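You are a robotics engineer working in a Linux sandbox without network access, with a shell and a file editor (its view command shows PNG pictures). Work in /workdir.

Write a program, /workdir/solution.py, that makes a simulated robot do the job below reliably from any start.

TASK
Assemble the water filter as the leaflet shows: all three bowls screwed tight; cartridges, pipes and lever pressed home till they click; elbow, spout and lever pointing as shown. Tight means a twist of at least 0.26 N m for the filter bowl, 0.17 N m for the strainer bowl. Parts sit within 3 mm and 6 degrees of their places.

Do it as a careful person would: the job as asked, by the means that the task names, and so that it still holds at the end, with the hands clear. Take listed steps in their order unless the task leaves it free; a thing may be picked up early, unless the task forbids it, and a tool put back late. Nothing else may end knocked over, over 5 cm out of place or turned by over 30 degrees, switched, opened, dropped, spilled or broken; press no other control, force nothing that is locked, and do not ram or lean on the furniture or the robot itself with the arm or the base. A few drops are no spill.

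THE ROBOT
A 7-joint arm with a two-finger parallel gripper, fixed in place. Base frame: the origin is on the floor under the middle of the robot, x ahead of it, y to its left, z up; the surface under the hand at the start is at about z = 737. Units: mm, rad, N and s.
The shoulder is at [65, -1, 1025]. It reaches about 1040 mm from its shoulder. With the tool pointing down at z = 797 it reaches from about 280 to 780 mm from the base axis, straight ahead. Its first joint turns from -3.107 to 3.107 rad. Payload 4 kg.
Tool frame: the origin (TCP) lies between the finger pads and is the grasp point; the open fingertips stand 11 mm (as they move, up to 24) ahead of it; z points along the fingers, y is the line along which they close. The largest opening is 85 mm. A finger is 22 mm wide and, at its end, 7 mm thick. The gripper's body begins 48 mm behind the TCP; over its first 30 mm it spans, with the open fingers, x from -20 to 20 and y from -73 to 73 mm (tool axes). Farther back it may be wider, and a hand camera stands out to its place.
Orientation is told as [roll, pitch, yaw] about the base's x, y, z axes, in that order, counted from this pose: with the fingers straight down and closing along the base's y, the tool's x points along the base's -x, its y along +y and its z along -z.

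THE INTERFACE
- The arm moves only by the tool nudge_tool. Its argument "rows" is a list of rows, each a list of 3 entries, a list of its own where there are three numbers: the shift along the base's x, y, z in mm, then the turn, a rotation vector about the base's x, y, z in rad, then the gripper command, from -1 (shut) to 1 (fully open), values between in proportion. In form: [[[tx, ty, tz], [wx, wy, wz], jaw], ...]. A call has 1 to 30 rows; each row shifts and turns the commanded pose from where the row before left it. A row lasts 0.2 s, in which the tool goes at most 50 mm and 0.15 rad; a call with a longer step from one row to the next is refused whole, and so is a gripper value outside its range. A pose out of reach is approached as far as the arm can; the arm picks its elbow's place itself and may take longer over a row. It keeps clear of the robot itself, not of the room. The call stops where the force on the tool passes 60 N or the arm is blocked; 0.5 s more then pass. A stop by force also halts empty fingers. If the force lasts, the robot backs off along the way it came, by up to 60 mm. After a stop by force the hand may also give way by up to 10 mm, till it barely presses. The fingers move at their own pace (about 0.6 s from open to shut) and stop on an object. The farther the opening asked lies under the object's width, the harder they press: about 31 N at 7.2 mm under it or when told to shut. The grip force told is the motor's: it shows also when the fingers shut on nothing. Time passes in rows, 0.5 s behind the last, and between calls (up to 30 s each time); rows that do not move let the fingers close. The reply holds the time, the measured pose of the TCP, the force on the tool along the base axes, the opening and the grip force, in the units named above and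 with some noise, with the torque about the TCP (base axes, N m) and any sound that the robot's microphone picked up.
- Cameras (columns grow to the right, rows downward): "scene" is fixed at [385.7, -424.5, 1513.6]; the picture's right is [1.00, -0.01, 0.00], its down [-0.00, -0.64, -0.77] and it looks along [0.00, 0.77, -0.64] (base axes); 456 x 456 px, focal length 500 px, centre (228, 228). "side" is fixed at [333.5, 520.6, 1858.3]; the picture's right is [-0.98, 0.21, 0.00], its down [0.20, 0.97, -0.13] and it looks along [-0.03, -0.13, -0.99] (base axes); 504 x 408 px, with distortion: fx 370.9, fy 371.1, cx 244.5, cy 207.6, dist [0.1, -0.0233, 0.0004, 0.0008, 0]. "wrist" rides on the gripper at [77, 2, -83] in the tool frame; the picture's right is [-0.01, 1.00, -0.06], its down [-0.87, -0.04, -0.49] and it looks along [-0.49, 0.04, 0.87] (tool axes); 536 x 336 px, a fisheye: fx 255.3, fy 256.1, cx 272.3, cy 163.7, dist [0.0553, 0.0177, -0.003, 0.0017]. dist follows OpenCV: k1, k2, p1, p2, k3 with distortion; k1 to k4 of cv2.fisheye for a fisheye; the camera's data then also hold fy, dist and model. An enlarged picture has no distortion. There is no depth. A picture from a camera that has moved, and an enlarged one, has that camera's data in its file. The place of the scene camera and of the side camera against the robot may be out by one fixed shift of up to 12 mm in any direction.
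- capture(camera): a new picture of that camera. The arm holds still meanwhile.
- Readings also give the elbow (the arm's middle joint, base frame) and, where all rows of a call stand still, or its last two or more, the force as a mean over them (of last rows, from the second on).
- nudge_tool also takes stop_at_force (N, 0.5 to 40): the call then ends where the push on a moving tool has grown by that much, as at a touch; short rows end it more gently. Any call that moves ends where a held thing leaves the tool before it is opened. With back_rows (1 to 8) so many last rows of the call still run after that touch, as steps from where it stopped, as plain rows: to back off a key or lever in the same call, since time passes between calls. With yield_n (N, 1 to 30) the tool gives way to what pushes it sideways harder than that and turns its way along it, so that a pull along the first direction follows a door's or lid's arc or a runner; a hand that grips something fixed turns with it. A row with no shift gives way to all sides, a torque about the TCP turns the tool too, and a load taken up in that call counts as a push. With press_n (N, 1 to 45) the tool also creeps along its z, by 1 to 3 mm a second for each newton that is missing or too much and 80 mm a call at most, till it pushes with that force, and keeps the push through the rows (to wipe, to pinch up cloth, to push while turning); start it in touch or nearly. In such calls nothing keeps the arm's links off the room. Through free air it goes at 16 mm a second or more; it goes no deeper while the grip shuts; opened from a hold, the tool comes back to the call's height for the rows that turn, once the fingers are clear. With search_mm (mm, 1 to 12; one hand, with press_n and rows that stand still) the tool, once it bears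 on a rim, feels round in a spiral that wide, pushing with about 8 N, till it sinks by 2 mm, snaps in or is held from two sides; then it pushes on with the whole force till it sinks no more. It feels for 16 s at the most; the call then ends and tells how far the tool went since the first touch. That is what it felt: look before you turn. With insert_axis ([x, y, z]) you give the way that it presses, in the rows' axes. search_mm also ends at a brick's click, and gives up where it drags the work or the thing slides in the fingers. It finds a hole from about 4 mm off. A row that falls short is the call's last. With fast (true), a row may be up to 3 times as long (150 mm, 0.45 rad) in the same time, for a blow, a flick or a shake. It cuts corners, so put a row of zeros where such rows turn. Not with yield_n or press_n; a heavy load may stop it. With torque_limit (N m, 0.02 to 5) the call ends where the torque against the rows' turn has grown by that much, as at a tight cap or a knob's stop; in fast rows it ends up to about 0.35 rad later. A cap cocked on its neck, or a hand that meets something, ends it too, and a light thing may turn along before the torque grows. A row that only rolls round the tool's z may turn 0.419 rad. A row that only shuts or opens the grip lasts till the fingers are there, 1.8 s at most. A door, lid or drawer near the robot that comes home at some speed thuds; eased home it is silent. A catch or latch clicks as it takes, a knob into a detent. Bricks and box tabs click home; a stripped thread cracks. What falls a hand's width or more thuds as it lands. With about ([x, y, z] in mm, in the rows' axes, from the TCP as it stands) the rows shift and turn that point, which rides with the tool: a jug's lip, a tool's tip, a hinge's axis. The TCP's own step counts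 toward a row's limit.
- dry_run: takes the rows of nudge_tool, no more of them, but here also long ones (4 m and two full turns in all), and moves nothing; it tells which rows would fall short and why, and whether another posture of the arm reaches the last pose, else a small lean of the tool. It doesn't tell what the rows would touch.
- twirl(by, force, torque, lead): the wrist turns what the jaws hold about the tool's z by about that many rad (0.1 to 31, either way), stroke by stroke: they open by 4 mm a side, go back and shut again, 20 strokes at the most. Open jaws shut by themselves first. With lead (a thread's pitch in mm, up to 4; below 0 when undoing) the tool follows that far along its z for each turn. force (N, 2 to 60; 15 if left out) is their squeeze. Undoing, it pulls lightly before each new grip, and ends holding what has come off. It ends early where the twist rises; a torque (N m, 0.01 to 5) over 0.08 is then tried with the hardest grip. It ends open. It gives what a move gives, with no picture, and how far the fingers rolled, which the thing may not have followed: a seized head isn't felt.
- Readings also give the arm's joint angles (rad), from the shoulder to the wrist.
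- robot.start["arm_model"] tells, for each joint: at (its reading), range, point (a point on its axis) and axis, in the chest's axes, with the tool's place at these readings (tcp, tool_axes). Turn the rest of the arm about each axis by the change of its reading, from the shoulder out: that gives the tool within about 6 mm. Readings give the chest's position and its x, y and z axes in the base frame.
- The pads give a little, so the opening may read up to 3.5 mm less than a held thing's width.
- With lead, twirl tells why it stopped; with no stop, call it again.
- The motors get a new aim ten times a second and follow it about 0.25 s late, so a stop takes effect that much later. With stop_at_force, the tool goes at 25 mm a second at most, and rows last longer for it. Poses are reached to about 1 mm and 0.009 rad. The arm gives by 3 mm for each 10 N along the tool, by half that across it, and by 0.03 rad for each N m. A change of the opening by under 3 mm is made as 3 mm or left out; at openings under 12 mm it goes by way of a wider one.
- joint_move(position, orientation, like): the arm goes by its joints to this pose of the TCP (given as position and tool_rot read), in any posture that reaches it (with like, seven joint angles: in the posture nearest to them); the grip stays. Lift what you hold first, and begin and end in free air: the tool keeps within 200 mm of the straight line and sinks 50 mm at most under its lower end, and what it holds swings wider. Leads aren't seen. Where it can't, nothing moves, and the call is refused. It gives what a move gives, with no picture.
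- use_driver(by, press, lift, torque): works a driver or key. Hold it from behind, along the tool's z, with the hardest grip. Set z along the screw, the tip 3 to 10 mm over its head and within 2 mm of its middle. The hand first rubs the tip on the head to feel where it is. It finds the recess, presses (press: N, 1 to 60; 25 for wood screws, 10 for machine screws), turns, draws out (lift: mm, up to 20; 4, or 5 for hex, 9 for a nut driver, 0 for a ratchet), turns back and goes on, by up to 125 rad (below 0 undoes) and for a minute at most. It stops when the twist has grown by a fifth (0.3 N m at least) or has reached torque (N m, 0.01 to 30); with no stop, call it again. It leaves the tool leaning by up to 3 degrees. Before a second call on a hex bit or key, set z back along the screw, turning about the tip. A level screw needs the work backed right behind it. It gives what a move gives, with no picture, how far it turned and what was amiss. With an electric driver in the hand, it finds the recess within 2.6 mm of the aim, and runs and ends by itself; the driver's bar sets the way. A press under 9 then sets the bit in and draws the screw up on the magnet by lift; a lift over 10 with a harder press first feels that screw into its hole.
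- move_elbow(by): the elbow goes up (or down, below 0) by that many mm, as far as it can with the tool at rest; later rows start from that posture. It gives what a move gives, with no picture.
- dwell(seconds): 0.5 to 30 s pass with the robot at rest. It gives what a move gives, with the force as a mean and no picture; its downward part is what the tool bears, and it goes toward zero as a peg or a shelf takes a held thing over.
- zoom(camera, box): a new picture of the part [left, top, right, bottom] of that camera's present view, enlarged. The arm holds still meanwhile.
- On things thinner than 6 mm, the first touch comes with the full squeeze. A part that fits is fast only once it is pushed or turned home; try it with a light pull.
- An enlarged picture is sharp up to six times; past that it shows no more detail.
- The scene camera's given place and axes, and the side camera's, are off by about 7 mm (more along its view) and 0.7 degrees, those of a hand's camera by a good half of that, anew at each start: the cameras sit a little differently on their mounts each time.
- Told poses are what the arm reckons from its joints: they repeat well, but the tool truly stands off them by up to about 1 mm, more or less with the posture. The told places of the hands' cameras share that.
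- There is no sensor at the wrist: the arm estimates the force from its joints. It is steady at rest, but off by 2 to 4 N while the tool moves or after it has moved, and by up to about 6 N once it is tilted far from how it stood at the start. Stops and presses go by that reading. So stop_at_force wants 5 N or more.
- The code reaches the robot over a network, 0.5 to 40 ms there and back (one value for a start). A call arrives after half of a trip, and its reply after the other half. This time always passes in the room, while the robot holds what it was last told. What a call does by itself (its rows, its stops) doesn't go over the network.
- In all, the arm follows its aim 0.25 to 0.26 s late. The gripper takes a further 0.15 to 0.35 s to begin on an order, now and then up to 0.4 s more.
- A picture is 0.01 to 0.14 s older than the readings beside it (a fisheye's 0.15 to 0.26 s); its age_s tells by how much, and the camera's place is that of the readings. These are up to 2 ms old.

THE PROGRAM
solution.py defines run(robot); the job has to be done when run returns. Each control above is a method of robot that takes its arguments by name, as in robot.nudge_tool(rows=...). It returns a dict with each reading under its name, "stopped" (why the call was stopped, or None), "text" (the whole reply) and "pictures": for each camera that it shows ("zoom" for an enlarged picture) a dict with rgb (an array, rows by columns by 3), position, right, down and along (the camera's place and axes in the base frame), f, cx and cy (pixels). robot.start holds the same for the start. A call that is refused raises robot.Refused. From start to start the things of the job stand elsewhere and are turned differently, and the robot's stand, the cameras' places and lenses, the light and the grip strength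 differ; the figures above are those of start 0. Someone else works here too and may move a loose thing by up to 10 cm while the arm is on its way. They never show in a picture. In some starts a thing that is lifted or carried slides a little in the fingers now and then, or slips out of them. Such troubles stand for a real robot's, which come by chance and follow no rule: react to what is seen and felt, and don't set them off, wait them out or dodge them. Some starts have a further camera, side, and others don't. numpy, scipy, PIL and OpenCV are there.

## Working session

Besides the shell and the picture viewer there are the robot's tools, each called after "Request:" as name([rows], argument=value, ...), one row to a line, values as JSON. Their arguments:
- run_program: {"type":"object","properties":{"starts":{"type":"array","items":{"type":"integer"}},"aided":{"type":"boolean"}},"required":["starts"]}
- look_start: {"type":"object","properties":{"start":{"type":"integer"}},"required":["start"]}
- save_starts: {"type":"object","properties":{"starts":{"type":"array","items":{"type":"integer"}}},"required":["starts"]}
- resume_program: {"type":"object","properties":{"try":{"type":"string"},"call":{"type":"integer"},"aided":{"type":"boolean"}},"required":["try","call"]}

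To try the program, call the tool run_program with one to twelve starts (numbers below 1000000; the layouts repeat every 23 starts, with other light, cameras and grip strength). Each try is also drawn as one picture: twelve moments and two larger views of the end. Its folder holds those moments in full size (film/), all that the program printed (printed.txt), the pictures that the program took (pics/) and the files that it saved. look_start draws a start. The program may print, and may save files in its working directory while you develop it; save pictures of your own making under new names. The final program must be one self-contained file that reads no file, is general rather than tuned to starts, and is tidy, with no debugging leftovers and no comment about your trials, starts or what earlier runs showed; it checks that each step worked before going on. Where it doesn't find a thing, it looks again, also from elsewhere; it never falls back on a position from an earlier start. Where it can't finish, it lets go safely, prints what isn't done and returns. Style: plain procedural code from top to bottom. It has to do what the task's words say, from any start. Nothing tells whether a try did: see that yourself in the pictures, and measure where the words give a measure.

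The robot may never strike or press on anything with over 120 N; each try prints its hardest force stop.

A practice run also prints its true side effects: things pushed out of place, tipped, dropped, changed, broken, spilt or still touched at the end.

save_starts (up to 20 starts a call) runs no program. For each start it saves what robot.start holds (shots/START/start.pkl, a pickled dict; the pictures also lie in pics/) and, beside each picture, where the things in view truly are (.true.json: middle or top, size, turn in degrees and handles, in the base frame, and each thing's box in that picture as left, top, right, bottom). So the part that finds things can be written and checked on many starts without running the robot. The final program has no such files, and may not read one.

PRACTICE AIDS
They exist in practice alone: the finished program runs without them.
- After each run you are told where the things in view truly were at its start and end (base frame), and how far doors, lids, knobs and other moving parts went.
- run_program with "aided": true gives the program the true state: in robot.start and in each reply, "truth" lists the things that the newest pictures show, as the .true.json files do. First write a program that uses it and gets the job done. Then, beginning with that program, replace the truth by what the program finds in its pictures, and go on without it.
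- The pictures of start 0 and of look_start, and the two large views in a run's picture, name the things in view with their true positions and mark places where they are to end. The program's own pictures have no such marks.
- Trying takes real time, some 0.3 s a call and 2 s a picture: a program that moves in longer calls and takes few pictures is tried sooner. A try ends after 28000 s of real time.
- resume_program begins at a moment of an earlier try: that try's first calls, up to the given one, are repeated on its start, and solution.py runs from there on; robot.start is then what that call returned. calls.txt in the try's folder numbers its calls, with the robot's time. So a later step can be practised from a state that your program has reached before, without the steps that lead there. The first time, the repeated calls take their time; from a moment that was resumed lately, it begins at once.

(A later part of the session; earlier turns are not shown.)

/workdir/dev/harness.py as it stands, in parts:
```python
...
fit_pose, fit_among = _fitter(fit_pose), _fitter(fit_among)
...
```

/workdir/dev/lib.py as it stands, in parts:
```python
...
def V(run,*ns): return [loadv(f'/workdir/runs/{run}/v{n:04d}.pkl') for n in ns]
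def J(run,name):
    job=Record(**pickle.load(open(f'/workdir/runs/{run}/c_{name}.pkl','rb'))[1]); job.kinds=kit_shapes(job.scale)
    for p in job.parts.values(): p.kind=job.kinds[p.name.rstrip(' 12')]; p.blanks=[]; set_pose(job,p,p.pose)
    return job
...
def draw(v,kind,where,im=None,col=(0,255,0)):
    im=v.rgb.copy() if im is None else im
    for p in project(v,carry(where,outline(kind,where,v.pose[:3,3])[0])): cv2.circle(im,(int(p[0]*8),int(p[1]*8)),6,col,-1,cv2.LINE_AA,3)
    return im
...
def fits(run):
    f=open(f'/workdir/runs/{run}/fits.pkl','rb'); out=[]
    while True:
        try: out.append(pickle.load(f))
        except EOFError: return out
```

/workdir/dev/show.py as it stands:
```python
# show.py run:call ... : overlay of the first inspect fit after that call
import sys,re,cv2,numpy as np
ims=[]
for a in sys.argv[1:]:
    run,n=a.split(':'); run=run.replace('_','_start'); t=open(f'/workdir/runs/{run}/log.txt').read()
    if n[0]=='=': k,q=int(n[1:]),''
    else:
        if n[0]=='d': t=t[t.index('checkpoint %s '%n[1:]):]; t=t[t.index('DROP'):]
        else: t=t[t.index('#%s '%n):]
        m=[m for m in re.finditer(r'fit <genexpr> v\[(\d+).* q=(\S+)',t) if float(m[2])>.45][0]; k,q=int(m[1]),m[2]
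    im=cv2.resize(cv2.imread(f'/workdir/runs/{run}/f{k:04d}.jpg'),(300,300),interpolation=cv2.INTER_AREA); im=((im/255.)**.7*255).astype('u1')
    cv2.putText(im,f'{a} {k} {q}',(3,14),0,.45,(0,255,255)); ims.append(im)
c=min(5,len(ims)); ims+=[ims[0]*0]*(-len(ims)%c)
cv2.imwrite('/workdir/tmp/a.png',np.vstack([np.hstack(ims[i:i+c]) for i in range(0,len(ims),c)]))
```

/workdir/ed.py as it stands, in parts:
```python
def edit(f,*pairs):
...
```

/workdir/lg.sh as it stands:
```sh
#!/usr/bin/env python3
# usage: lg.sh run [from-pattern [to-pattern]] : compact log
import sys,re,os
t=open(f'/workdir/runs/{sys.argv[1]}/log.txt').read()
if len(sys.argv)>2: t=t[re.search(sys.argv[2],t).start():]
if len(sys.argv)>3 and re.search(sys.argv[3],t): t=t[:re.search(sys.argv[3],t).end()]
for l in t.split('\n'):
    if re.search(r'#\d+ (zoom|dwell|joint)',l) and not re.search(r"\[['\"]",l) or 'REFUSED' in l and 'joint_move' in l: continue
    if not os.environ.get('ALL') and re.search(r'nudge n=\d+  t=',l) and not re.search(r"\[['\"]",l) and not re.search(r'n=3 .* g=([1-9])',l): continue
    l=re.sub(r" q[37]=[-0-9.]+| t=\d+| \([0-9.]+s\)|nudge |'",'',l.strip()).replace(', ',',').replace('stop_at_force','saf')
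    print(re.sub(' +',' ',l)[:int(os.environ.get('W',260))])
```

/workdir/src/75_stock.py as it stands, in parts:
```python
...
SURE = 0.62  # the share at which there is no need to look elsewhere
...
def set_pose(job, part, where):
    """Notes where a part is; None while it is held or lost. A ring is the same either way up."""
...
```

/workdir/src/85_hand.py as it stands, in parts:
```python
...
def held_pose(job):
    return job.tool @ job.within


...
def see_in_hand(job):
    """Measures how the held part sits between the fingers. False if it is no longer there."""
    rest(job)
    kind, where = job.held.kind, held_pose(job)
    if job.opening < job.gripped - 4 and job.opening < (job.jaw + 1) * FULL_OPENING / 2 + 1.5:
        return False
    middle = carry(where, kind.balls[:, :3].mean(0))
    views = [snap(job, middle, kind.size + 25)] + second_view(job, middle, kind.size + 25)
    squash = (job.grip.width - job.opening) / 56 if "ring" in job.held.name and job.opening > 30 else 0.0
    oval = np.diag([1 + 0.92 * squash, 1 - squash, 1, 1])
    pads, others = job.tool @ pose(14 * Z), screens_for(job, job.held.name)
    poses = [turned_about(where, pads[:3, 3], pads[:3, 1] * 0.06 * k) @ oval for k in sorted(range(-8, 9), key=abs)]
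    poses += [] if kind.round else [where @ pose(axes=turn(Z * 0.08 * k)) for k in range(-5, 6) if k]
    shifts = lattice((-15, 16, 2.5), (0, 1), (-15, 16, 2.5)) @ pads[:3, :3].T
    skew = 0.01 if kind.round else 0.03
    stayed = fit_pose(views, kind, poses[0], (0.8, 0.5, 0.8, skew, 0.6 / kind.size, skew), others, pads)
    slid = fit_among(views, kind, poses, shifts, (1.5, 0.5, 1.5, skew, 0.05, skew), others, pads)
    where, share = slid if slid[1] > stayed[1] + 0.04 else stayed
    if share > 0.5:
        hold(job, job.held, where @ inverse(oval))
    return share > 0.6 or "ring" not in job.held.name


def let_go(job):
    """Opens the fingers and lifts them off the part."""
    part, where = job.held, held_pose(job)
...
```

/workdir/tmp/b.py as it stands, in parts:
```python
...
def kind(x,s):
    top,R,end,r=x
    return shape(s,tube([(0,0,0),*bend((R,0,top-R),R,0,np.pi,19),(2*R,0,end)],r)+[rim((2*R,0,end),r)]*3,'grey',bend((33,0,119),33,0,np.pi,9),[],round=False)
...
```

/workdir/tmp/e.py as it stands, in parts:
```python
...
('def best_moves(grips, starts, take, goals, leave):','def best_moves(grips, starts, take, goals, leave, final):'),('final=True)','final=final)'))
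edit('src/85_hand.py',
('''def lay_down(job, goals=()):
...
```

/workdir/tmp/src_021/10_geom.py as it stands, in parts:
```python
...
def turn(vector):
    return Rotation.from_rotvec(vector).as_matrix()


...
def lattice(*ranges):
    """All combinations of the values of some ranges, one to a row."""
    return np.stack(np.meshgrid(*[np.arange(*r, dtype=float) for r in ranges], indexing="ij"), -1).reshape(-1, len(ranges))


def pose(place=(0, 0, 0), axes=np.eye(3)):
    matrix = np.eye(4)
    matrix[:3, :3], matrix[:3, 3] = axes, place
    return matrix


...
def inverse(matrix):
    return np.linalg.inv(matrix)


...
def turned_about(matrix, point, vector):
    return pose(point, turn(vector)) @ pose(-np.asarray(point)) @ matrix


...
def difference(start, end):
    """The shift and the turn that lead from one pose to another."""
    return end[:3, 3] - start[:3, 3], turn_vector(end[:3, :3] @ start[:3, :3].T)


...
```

View /workdir/tmp/a.png

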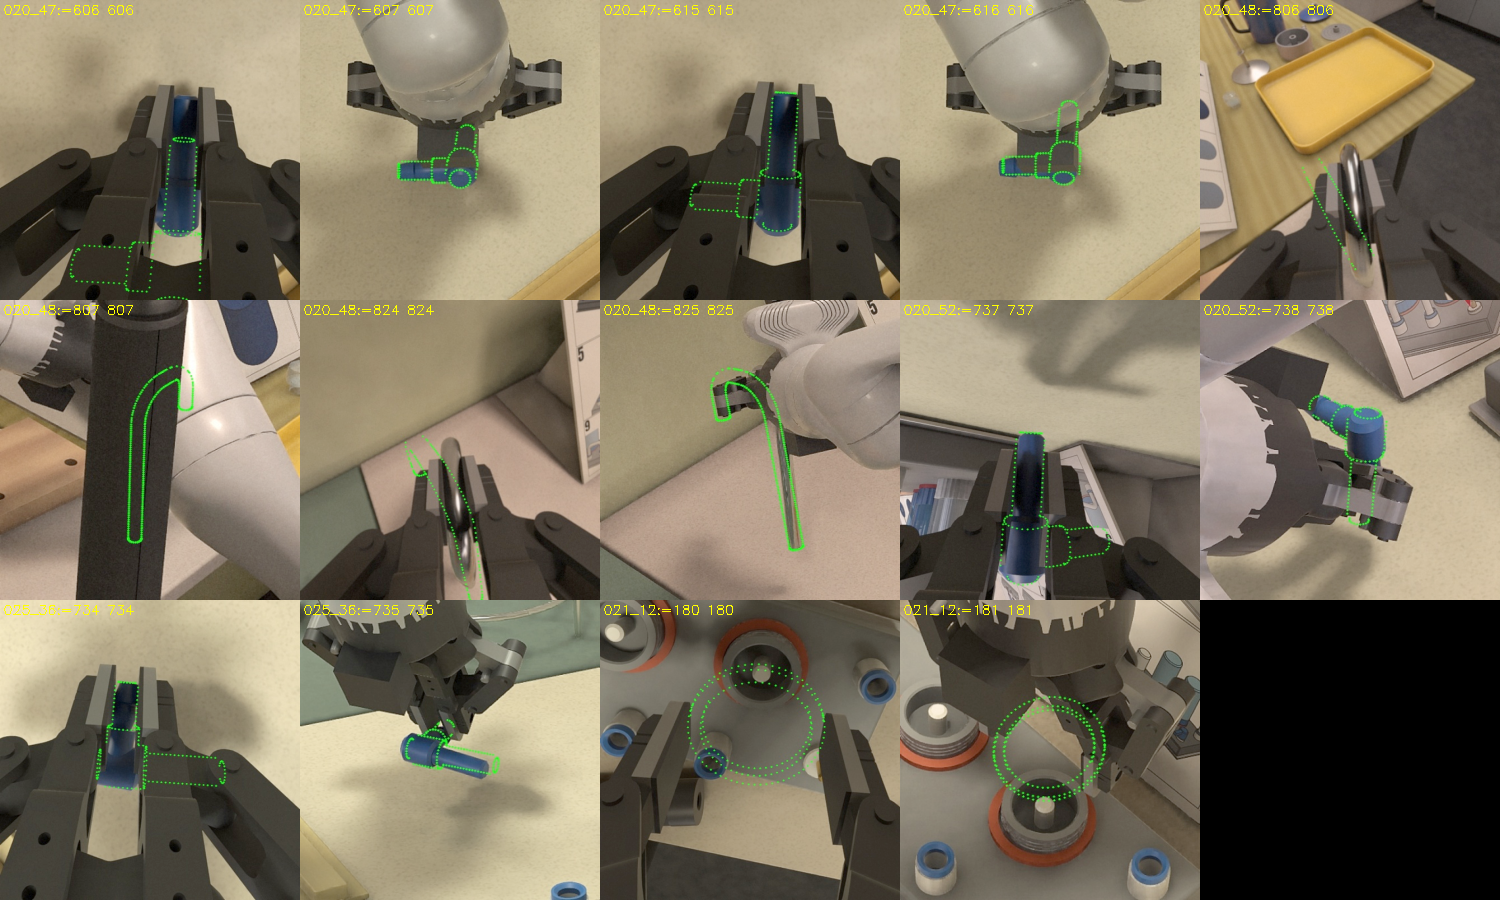

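```bash
cd /workdir && cp -r src tmp/src_025 && grep -n "SURE =" src/*.py && python - <<'E'
exec(open('ed.py').read())
edit('src/85_hand.py',(("    poses = [turned_about(where, pads[:3, 3], pads[:3, 1] * 0.06 * k) @ oval","    if share > 0.5:"),
'''    shifts = lattice((-15, 16, 2.5), (0, 1), (-15, 16, 2.5)) @ pads[:3, :3].T
    skew = 0.01 if kind.round else 0.03
    stayed = fit_pose(views, kind, where @ oval, (0.8, 0.5, 0.8, skew, 0.6 / kind.size, skew), others, pads)
    for most in (8, 30):
        swivels = [pads[:3, 1] * 0.06 * k for k in sorted(range(-most, most + 1), key=abs)]
        poses = [turned_about(where, pads[:3, 3], swivel) @ oval for swivel in swivels]
        poses += [] if kind.round else [where @ pose(axes=turn(Z * 0.08 * k)) for k in range(-5, 6) if k]
        slid = fit_among(views, kind, poses, shifts, (1.5, 0.5, 1.5, skew, 0.05, skew), others, pads)
        if max(slid[1], stayed[1]) > 0.5:
            break
    where, share = slid if slid[1] > stayed[1] + (0.04 if slid[1] > SURE else 0.15) else stayed
'''))
E
sed -n '/^def see_in_hand/,/^def let_go/p' src/85_hand.py; cat ed.py
cat > dev/t_hand.py <<'E'
exec(open('dev/lib.py').read())
def rest(job,s=0): pass
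def test(run,n,ck,name):
    job=J(run,ck); f=[x for x in fits(run) if x[0]=='see_in_hand' and x[1][0]==n]
    vs=V(run,*f[0][1]); job.tool=vs[0].tool; job.opening=vs[0].opening; job.gripped=job.opening; job.jaw=-1
    job.held=job.parts[name]; job.within=inverse(job.tool)@f[0][2]; job.grip=Record(width=job.opening)
    set_pose(job,job.held,None)
    global snap,second_view,fit_among
    snap=lambda *a: vs[0]; second_view=lambda *a: vs[1:]
    fa=fit_among; qs=[]
    def fit_among(*a,**k):
        r=fa(*a,**k); qs.append(round(r[1],2)); return r
    t=time.time(); r=see_in_hand(job); fit_among=fa; w=held_pose(job)
    print(run,n,name,r,'stayed %.2f'%f[0][4],qs,difference(inverse(job.tool)@f[0][2],job.within),'%.1fs'%(time.time()-t))
    return [cv2.resize(draw(v,job.held.kind,w),(300,300)) for v in vs]
ims=[]
for a in [('025_start36',249,4,'filter bowl 1'),('025_start36',258,4,'filter bowl 1'),('025_start36',295,4,'filter bowl 1'),('020_start47',606,9,'inlet elbow'),('020_start48',806,11,'curved spout'),('020_start52',737,9,'inlet elbow')]:
    ims+=test(*a)
Image.fromarray(np.vstack([np.hstack(ims[k:k+4]) for k in range(0,12,4)])).save('tmp/a.png')
E
OMP_NUM_THREADS=1 python dev/t_hand.py
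```

```text
src/75_stock.py:7:SURE = 0.62  # the share at which there is no need to look elsewhere
def see_in_hand(job):
    """Measures how the held part sits between the fingers. False if it is no longer there."""
    rest(job)
    kind, where = job.held.kind, held_pose(job)
    if job.opening < job.gripped - 4 and job.opening < (job.jaw + 1) * FULL_OPENING / 2 + 1.5:
        return False
    middle = carry(where, kind.balls[:, :3].mean(0))
    views = [snap(job, middle, kind.size + 25)] + second_view(job, middle, kind.size + 25)
    squash = (job.grip.width - job.opening) / 56 if "ring" in job.held.name and job.opening > 30 else 0.0
    oval = np.diag([1 + 0.92 * squash, 1 - squash, 1, 1])
    pads, others = job.tool @ pose(14 * Z), screens_for(job, job.held.name)
    shifts = lattice((-15, 16, 2.5), (0, 1), (-15, 16, 2.5)) @ pads[:3, :3].T
    skew = 0.01 if kind.round else 0.03
    stayed = fit_pose(views, kind, where @ oval, (0.8, 0.5, 0.8, skew, 0.6 / kind.size, skew), others, pads)
    for most in (8, 30):
        swivels = [pads[:3, 1] * 0.06 * k for k in sorted(range(-most, most + 1), key=abs)]
        poses = [turned_about(where, pads[:3, 3], swivel) @ oval for swivel in swivels]
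        poses += [] if kind.round else [where @ pose(axes=turn(Z * 0.08 * k)) for k in range(-5, 6) if k]
        slid = fit_among(views, kind, poses, shifts, (1.5, 0.5, 1.5, skew, 0.05, skew), others, pads)
        if max(slid[1], stayed[1]) > 0.5:
            break
    where, share = slid if slid[1] > stayed[1] + (0.04 if slid[1] > SURE else 0.15) else stayed
    if share > 0.5:
        hold(job, job.held, where @ inverse(oval))
    return share > 0.6 or "ring" not in job.held.name


def let_go(job):
def edit(f,*pairs):
    s=open(f).read()
    for a,b in pairs:
        if isinstance(a,tuple):
            i=s.index(a[0]); j=s.index(a[1],i+1) if a[1] else len(s); s=s[:i]+b+s[j:]
        else:
            assert a in s,a; s=s.replace(a,b)
    open(f,'w').write(s)
025_start36 249 filter bowl 1 True stayed 0.32 [0.45, 0.87] (array([-86.17,   1.1 ,  47.  ]), array([-0.01, -1.3 ,  0.  ])) 1.7s
025_start36 258 filter bowl 1 True stayed 0.34 [0.41, 0.89] (array([-97.18,   0.56,  42.53]), array([-0.01, -1.44,  0.  ])) 1.7s
025_start36 295 filter bowl 1 True stayed 0.30 [0.39, 0.91] (array([-105.9 ,    0.58,   37.73]), array([-0.  , -1.57,  0.  ])) 1.7s
020_start47 606 inlet elbow True stayed 0.51 [0.56] (array([-0.2 ,  0.11,  0.1 ]), array([-0.01,  0.  ,  0.01])) 0.7s
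020_start48 806 curved spout True stayed 0.42 [0.52] (array([0., 0., 0.]), array([0., 0., 0.])) 0.7s
020_start52 737 inlet elbow True stayed 0.37 [0.55] (array([-0.69, -0.07, -2.52]), array([ 0.15, -0.02,  0.07])) 0.6s
```

View /workdir/tmp/a.png

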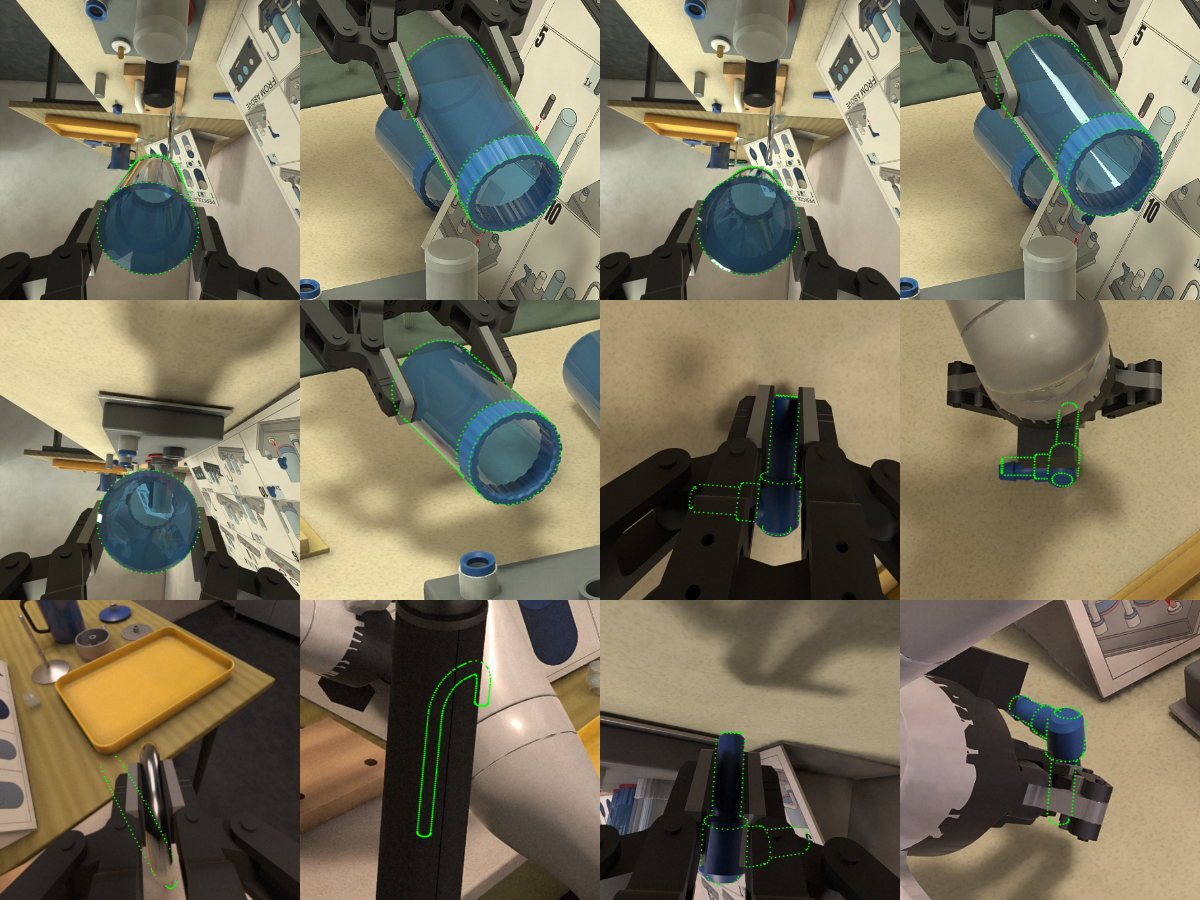

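```bash
cd /workdir && W=150 ./lg.sh 020_start48 'checkpoint 11' 'lay_down' 2>/dev/null | head -70; python dev/show.py 020_48:=749 020_48:=750 020_48:=751 020_48:=752 2>&1 | tail -1
```

```text
checkpoint 11 726 real 3049
fit <genexpr> v[732,735] q=0.81 d=[0.1 0.1 0.8] rot=[0.01,0.01,0.0]
> plan_moves curved spout [(2.0,tilt 60 w 12,True)] @735
fit reach_for v[740] q=0.75 d=[-0.2 -0.2 -0. ] rot=[0.0,-0.0,0.0]
#741 n=6 {saf: 9} p=[787.8,231.0,910.1] F=[1.2,-1.9,-0.4] M=[-0.1,0.05,0.33] w=34.7 g=0.1 
#742 n=3 p=[787.8,231.3,911.2] F=[1.61,-2.0,-0.79] M=[-0.07,0.08,0.12] w=12.0 g=26.7 
#743 n=6 {saf: 12} p=[788.1,231.0,970.9] F=[0.3,-1.5,-2.2] M=[-0.06,0.08,0.35] w=12.0 g=27.1 
fit see_in_hand v[747,748] q=0.67 d=[-0.7 -0.4 -0.1] rot=[-0.01,0.01,0.01]
fit see_in_hand v[747,748] q=0.72 d=[0.8 1.8 1. ] rot=[-0.0,0.01,0.17]
fit see_in_hand v[751,752] q=0.65 d=[-0. -0.3 0.1] rot=[-0.0,0.0,0.01]
fit see_in_hand v[751,752] q=0.73 d=[0.9 3.3 2.9] rot=[-0.0,0.01,0.25]
fit see_in_hand v[755,756] q=0.82 d=[-0.5 -0.5 0. ] rot=[-0.01,0.01,0.01]
fit see_in_hand v[755,756] q=0.81 d=[-0.3 -0.6 0. ] rot=[-0.01,0.0,0.01]
fit track_manifold v[757,758] q=0.69 d=[ 0.1 -0.8 0. ] rot=[-0.0,-0.0,0.01]
#759 n=2 {saf: 9} p=[594.2,312.6,966.1] F=[-0.7,-2.4,-0.7] M=[0.11,0.13,0.53] w=12.0 g=26.3 
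#760 n=1 {saf: 9} p=[594.0,312.0,962.5] F=[0.9,-1.8,0.8] M=[0.02,-0.06,0.34] w=12.0 g=26.8 
#761 n=22 {saf: 7} p=[594.4,311.9,962.3] F=[0.9,-1.1,0.7] M=[0.04,0.03,0.32] w=12.0 g=27.0 ["stopped in row 7: the force on the tool changed by as muc
fit see_in_hand v[765,766] q=0.82 d=[-0.4 0.2 0.1] rot=[0.0,-0.0,0.01]
fit see_in_hand v[765,766] q=0.81 d=[-0.2 -0. 0.2] rot=[0.0,0.0,0.01]
fit track_manifold v[767,768] q=0.69 d=[ 3.1 0.2 -0. ] rot=[0.0,0.0,0.0]
#769 n=2 {saf: 9} p=[597.9,313.2,965.8] F=[-1.3,-1.8,-1.4] M=[-0.13,0.06,0.25] w=12.0 g=26.9 
#770 n=1 {saf: 9} p=[597.7,313.1,962.4] F=[0.0,-1.7,0.2] M=[-0.18,0.08,0.3] w=12.0 g=26.5 
#771 n=22 {saf: 7} p=[598.0,313.0,962.2] F=[0.9,-2.0,0.5] M=[-0.24,-0.02,0.16] w=12.0 g=26.7 ["stopped in row 8: the force on the tool changed by as m
#772 n=2 {press_n: 8,insert_axis: [0,0,-1],search_mm: 3} p=[599.4,314.7,961.0] F=[1.35,-3.27,6.09] M=[0.06,0.13,0.5] w=12.0 g=26.8 [the tool went sinc
fit see_in_hand v[776,777] q=0.71 d=[-0. 0.2 0. ] rot=[0.0,-0.0,0.0]
fit see_in_hand v[776,777] q=0.72 d=[-0.6 0.4 0.5] rot=[0.0,0.01,0.0]
fit track_manifold v[778,779] q=0.71 d=[-0.9 -0.1 -0. ] rot=[0.0,0.0,-0.0]
#780 n=2 {saf: 9} p=[596.5,313.6,966.6] F=[-0.4,-2.0,-2.9] M=[-0.06,-0.2,0.39] w=12.0 g=26.3 
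#781 n=1 {saf: 9} p=[596.5,313.2,960.9] F=[1.0,-1.1,-1.9] M=[-0.28,-0.04,0.3] w=12.0 g=26.4 
#782 n=20 {saf: 7} p=[596.9,312.7,960.8] F=[1.3,-1.0,-1.1] M=[-0.18,0.02,0.18] w=12.0 g=26.3 ["stopped in row 7: the force on the tool changed by as m
#783 n=2 {press_n: 8,insert_axis: [0,0,-1],search_mm: 3} p=[597.1,311.0,958.9] F=[1.06,-3.23,6.07] M=[0.01,0.13,0.27] w=12.0 g=26.2 [the tool went sin
fit see_in_hand v[787,788] q=0.69 d=[0.5 0.8 0.1] rot=[0.01,-0.02,0.0]
fit see_in_hand v[787,788] q=0.75 d=[-2.9 0.1 1.5] rot=[0.01,0.01,-0.15]
fit see_in_hand v[791,792] q=0.66 d=[ 0.2 -0. -0. ] rot=[0.0,-0.0,-0.0]
fit see_in_hand v[791,792] q=0.78 d=[0.7 1.8 0.8] rot=[0.01,0.02,0.17]
fit see_in_hand v[795,796] q=0.76 d=[-0. -0.1 0.1] rot=[-0.0,0.0,-0.0]
fit see_in_hand v[795,796] q=0.79 d=[-0.7 -0.2 0.9] rot=[-0.0,0.02,0.0]
fit track_manifold v[797,798] q=0.70 d=[-0.1 -0. -0. ] rot=[0.0,-0.0,-0.0]
#799 n=2 {saf: 9} p=[596.9,312.3,964.4] F=[-0.4,-1.3,-0.2] M=[0.11,0.22,0.37] w=12.0 g=27.0 
#800 n=1 {saf: 9} p=[597.1,311.9,959.6] F=[-0.4,-2.6,1.4] M=[-0.07,0.1,0.39] w=12.0 g=26.5 
#801 n=21 {saf: 7} p=[597.3,311.7,959.4] F=[1.3,-2.2,1.0] M=[0.05,0.06,0.26] w=12.0 g=26.6 ["stopped in row 8: the force on the tool changed by as muc
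#802 n=2 {press_n: 8,insert_axis: [0,0,-1],search_mm: 3} p=[598.9,312.6,957.7] F=[1.12,-3.26,5.9] M=[-0.26,-0.05,0.39] w=12.0 g=26.4 [the tool went si
> put_on_seat False foot [ 0.2 1.2 63.2] @803
> hover None @803
fit see_in_hand v[806,807] q=0.42 d=[ 0.3 -0.1 -0.1] rot=[0.0,-0.01,0.0]
fit see_in_hand v[806,807] q=0.52 d=[ 1.8 -4.6 -8.1] rot=[-0.06,-0.02,0.0]
fit see_in_hand v[810,811] q=0.42 d=[-0.1 -0. -0. ] rot=[-0.0,0.0,0.0]
fit see_in_hand v[810,811] q=0.55 d=[ -0.6 -11.6 -12.3] rot=[-0.01,0.02,-0.24]
fit see_in_hand v[814,815] q=0.47 d=[ 0.1 -0.1 0.1] rot=[0.0,-0.0,0.01]
fit see_in_hand v[814,815] q=0.53 d=[ 7.6 -9.3 -7.9] rot=[0.01,0.01,0.08]
fit see_in_hand v[818,819] q=0.45 d=[-0.2 0. -0. ] rot=[-0.0,0.0,-0.0]
fit see_in_hand v[818,819] q=0.53 d=[ 7.5 -9.3 9.8] rot=[0.0,-0.01,0.16]
> hover None @819
fit see_in_hand v[824,825] q=0.35 d=[ 0.1 -0.5 -0.1] rot=[-0.0,0.0,-0.01]
fit see_in_hand v[824,825] q=0.48 d=[-23.4 -12.3 14.7] rot=[-0.12,0.26,0.02]
#826 n=2 {saf: 8} p=[221.2,708.9,928.1] F=[2.4,-2.1,-3.5] M=[0.12,0.09,0.65] w=12.0 g=26.3 
#827 n=5 {saf: 7} p=[221.3,708.0,922.7] F=[3.3,-2.2,-3.3] M=[0.07,0.01,0.71] w=12.0 g=26.8 
> lay_down
```

```bash
cd /workdir && python dev/show.py 020_48:=740 020_48:=747 020_48:=748 020_48:=751 020_48:=752 020_48:=755 020_48:=756 020_48:=765 020_48:=766 020_48:=757 2>&1 | tail -1; cat src/80_grip.py
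```

```text
# ---------------------------------------------------------------- choosing grips

def grips_at(points, closing, width, tilts, depths, cost=0.0, rolls=(0 * Z,), corners=()):
    """Rows (point, approach, closing line, width, depth, offset, cost); the tilt counts from the part's -z, else its -x.

    The point lies a depth behind the middle of the fingertips, or as far inside one of their `corners`, which lets
    tilted fingers reach a part that lies low. On a round piece, the grips are also turned by the `rolls`.
    """
    first = -X if closing[2] > 0.5 else -Z
    bites = [(depth, 0) for depth in depths] + [(depth, side * (11 - depth)) for depth in corners for side in (-1, 1)]
    axes = [(turn(roll) @ turn(closing * np.radians(tilt)) @ first, turn(roll) @ closing, abs(tilt) / 200 + np.linalg.norm(roll))
            for roll in rolls for tilt in tilts]
    return [[*point, *approach, *(line * side), width, depth, offset,
             cost + skew + (max(depths) - depth + abs(offset) / 3) / 12 + 0.4 * max(4 - depth, 0)]
            for point in points for approach, line, skew in axes for depth, offset in bites for side in (-1, 1)]


def grip_table(name):
    fan, both_ways = range(0, 181, 15), range(-180, 180, 15)
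    slight, full = np.c_[[0, -0.22, 0.22, -0.44, 0.44]], np.c_[[0, -0.25, 0.25, -0.6, 0.6, -1.1, 1.1, 1.57]]
    if "ring" in name:
        return (grips_at([Z * 2], Y, 56.2, [0, 12, 24, 45, 70], [1, 2, 3, 4])
                + grips_at([(0, 24.1, 2)], Y, 8, [-15, 0, 15], [1, 2, 3, 4], 1.5, slight * X, [1.5]))
    if "cartridge" in name:
        return grips_at([Z * 22, Z * 48, Z * 62, Z * 76], Y, 31.2, fan, [5, 9, 13])
    if "filter bowl" in name:
        return grips_at([Z * 30, Z * 54, Z * 70, Z * 86], Y, 53.4, fan, [10, 17])
    if "strainer bowl" in name:
        return grips_at([Z * 30, Z * 40], Y, 36.6, fan, [6, 10, 14]) + grips_at([Z * 27], Z, 54, [0], [8], 1.0)
    if "gauze" in name:
        return (grips_at([Z * 14, Z * 32], Y, 19.6, fan, [4, 7], corners=[5])
                + grips_at([Z * 22], Z, 44, [0], [2, 5], 1.0, corners=[5]))
    if "link" in name:
        return (grips_at([Z * 56], Y, 12, range(-45, 46, 15), [6, 9])
                + grips_at([Z * 36], X, 68, both_ways, [4], 1.0, corners=[3])
                + grips_at([Z * 56], Z, 12, both_ways, [4], 1.0, full * X, [3])
                + grips_at([(-28, 0, 25), (28, 0, 25)], X, 12, both_ways, [4], 2.0, full * Z, [3]))
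    if "elbow" in name:
        return (grips_at([Z * 46], Y, 18, range(-45, 46, 15), [9], 0.0, slight * Z)
                + grips_at([(14.1, 0, 46)], X, 46.2, both_ways, [4.5, 6], 0.3, slight[:3] * Z / 2, [4.5, 6])
                + grips_at([Z * 12, Z * 24], X, 11.6, both_ways, [3, 4.5], 0.8, full * Z, [3])
                + grips_at([(29, 0, 46)], Z, 10.6, both_ways, [3, 5], 0.8, full * X, [4]))
    if "lever" in name:
        return (grips_at([Z * 12], Y, 23.8, both_ways, [3, 7], 0.0, np.outer(range(-4, 5), Z / 4))
                + grips_at([(13.9, 0, 16)], X, 51.6, both_ways, [3, 8], 1.0, slight[:3] * Z, [2.5, 5])
                + grips_at([Z * 10.5], Z, 21, both_ways, [3, 7], 2.0))
    return (grips_at([(2, 0, 122)], Y, 12, range(-30, 46, 15), [14])
            + grips_at([(8.8, 0, 141)], Y, 12, range(-15, 91, 15), [11], 0.5)
            + grips_at([(36, 0, 150)], Y, 12, range(-60, 61, 15), [8], 1.5, slight * X)
            + grips_at([Z * 50, Z * 100], X, 12, both_ways, [4], 3.0, full * Z, [3])
            + grips_at([(36, 0, 150)], Z, 12, both_ways, [4], 3.0, slight * X, [3]))


def clears_part(job, kind, hold, opening):
    """Whether the hand, at a pose in a part's frame, is clear of that part."""
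    balls = np.vstack([hand_balls(job, opening), finger_balls(opening)])
    return min((distance_to(solid, carry(hold, balls[:, :3])) - balls[:, 3]).min() for solid in kind.solids) > 1


def grips_of(job, part):
    """The grips of a part. `hold` is the tool's pose in the part's frame, `point` lies between the pads."""
    if not hasattr(part.kind, "grips"):
        part.kind.grips = []
        for row in np.array(grip_table(part.name)):
            point, approach, closing, width = row[:3] * job.scale, row[3:6], row[6:9], row[9] * job.scale
            hold = pose(point, frame(approach, np.cross(closing, approach))) @ pose((row[11], 0, row[10] - fingertip(width)))
            if clears_part(job, part.kind, hold, width + 4):
                part.kind.grips.append(Record(hold=hold, point=point, width=width, cost=row[12], askew=None))
    return part.kind.grips


def grips_for_corner(job, part):
    """More grips for a part in a tight place: at finer tilts, and begun askew, so that the fingers turn it straight."""
    grips, up = [], part.pose[2, :3]
    for grip in grips_of(job, part):
        if part.kind.round or grip.hold[:3, 2] @ up < -0.7 and abs(grip.hold[:3, 1] @ up) < 0.55:
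            for tilt, skew in lattice((-1, 2), (-5, 6) if grip.width < 14 and abs(up[2]) < 0.5 else (0, 1)) * [0.087, 0.14]:
                hold = turned_about(grip.hold, grip.point, grip.hold[:3, 1] * tilt)
                askew = Record(hold=turned_about(hold, grip.point, up * skew), cost=grip.cost + 3 * abs(skew),
                               width=grip.width / np.cos(skew) + 22 * np.tan(abs(skew)))
                if clears_part(job, part.kind, askew.hold, askew.width + 8):
                    grips.append(Record(hold=hold, point=grip.point, width=grip.width, cost=grip.cost, askew=askew))
    return grips


def way_out(tools):
    """The steepest way up that keeps to the plane between the fingers."""
    return unit(Z - tools[..., :3, 1] * tools[..., 2:3, 1])


def pose_costs(job, part, tools, width, leeway=0.0):
    """How awkward each tool pose is for taking or leaving a part; infinite where it can't be done.

    With `leeway`, the hand may come that many mm nearer to things.
    """
    costs = np.full(len(tools), np.inf)
    opening = min(width + 9, FULL_OPENING)
    fingers, hand = np.vstack([finger_balls(width), finger_balls(opening)]), hand_balls(job, opening)
    lowest = carry(tools, fingers[:, :3])[..., 2].min(1) - job.level
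    left = np.flatnonzero((tools[:, 2, 2] < 0.1) & (np.abs(tools[:, 2, 1]) < 0.55) & (lowest > -0.2 - min(leeway, 1.1)))
    if not len(left):
        return costs
    joints, slack = joints_for(job.arm, tools[left])
    total = 2 * np.maximum(0.45 - slack, 0) + np.maximum(np.abs(joints[:, 6]) - 2.2, 0) + 2 * np.abs(tools[left, 2, 1])
    total += np.maximum(1.0 - lowest[left], 0)
    clear = (slack > max(0.08 - 0.02 * leeway, 0.03)) & (forearm_gaps(job, joints) > 10 - 2 * leeway)
    for rise in (0, 60, 20, 40):
        left, total = left[clear], total[clear]
        if not len(left):
            return costs
        raised = tools[left]
        raised[:, :3, 3] += way_out(raised) * rise
        near = gaps_of(job, fingers, raised, (part.name, "table"))
        far = gaps_of(job, hand, raised, (part.name,))
        total += 0.25 * np.maximum(1 - near / 8, 0) + 0.4 * np.maximum(1 - far / 22, 0) ** 2
        total += np.maximum(1.5 - near, 0) + 0.5 * np.maximum(4 - far, 0)
        clear = (near > 0.3 - leeway) & (far > 1 - leeway) & (joints_for(job.arm, raised)[1] > max(0.06 - 0.02 * leeway, 0.02))
    balls = np.vstack([fingers, hand])
    for solid in job.clutter:
        total += np.clip(-(distance_to(solid, carry(tools[left], balls[:, :3])) - balls[:, 3]).min(1) / 8, 0, 4)
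    costs[left[clear]] = total[clear]
    return costs


def grip_costs(job, part, grips, poses, extra=0.0, leeway=0.0):
    """For each of some poses of a part and each grip, the cost of having the hand there."""
    costs = np.zeros((len(poses), len(grips)))
    widths = np.array([grip.width for grip in grips])
    for width in set(widths):
        tools = np.array(poses)[:, None] @ np.array([grip.hold for grip in grips])[widths == width]
        costs[:, widths == width] = pose_costs(job, part, tools.reshape(-1, 4, 4), width, leeway).reshape(len(poses), -1)
    return costs + np.reshape(extra, (-1, 1)) + np.array([grip.cost for grip in grips]) / 2


def likenesses(part, where):
    """The poses that can't be told from this one."""
    return spins(where, 24 if part.kind.round else 1)


def free_spots(job, part):
    """Three places on the worktop, at an easy reach, where a part may be laid down."""
    points = carry(job.worktop, lattice(*zip(job.extent[0] + 65, job.extent[1] - 65, (15, 15)), (4, 5)))
    solids = [solid for name, solids in job.solids.items() if name not in ("table", part.name) for solid in solids]
    room = np.min([distance_to(solid, points) for solid in solids], 0)
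    merit = np.minimum(room, part.kind.size + 45) - 0.15 * np.abs(np.hypot(points[:, 0], points[:, 1]) - 520)
    spots = []
    for _ in range(3):
        spots.append(points[merit.argmax()] - 4 * Z)
        merit[np.linalg.norm(points - spots[-1], axis=1) < 90] = -np.inf
    return spots


def lowest_point(kind, poses):
    return (carry(poses, kind.balls[:, :3])[..., 2] - kind.balls[:, 3]).min(-1)


def rests_at(job, part, spot):
    """The poses in which a part may be laid down at a spot, clear of all else."""
    poses = np.array([pose(spot, turn(Z * yaw)) @ lie for lie in part.kind.rests[:2 if part.kind.round else None]
                      for yaw in np.arange(0, 6.2, 7 if part.kind.round and abs(lie[2, 2]) > 0.9 else np.pi / 4)])
    grounded = lowest_point(part.kind, poses) < job.level + 2
    return poses[grounded & (gaps_of(job, part.kind.balls, poses, ("table", part.name)) > 8)]


def best_moves(grips, starts, take, goals, leave, final):
    total = take.min(0) + leave.min(0)
    return [Record(cost=total[k], grip=grips[k], start=starts[take[:, k].argmin()], goal=goals[leave[:, k].argmin()],
                   final=final) for k in np.argsort(total)[:6] if np.isfinite(total[k])]


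def plan_moves(job, part, goals, extra=0.0):
    """Ways to take a part to one of some poses, or to a rest from where that is easier; the best first.

    Failing those, or with no goals, ways just to get it out of where it lies.
    """
    grips, starts = grips_of(job, part), likenesses(part, part.pose)
    take = grip_costs(job, part, grips, starts)
    more = grips_for_corner(job, part) if take.min() > 1.8 else []
    for leeway in (0, 3, 7) if more else ():
        costs = grip_costs(job, part, [grip.askew for grip in more], starts, 0.0, leeway)
        best = np.argsort(costs.min(0))[:30]
        grips, take = grips + [more[k] for k in best], np.hstack([take, costs[:, best]])
        if np.isfinite(take.min()):
            break
    leave = np.full((len(goals), len(grips)), np.nan) if goals else np.zeros((1, len(grips)))

    def leaving(taking):
        """The costs at the goals, worked out only for the grips that can be taken."""
        new = np.flatnonzero(np.isfinite(taking.min(0)) & np.isnan(leave[0]))
        if len(new):
            leave[:, new] = grip_costs(job, part, [grips[k] for k in new], goals, extra)
        return np.where(np.isnan(leave), np.inf, leave)

    moves = best_moves(grips, starts, take, goals, leaving(take), True) if goals else []
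    for spot in free_spots(job, part):
        if min((move.cost for move in moves), default=np.inf) < 2.6 or np.isinf(take).all():
            break
        for where in rests_at(job, part, spot):
            between = likenesses(part, where)
            there = grip_costs(job, part, grips, between)
            onward = min((there.min(0) + leaving(there).min(0)).min(), job.chance.uniform(8, 11)) + 1.0
            moves += best_moves(grips, starts, take, between, there + onward, False)[:1]
    moves = moves or best_moves(grips, starts, take, [None], np.zeros((1, len(grips))), False)
    return sorted(moves, key=lambda move: move.cost)
```

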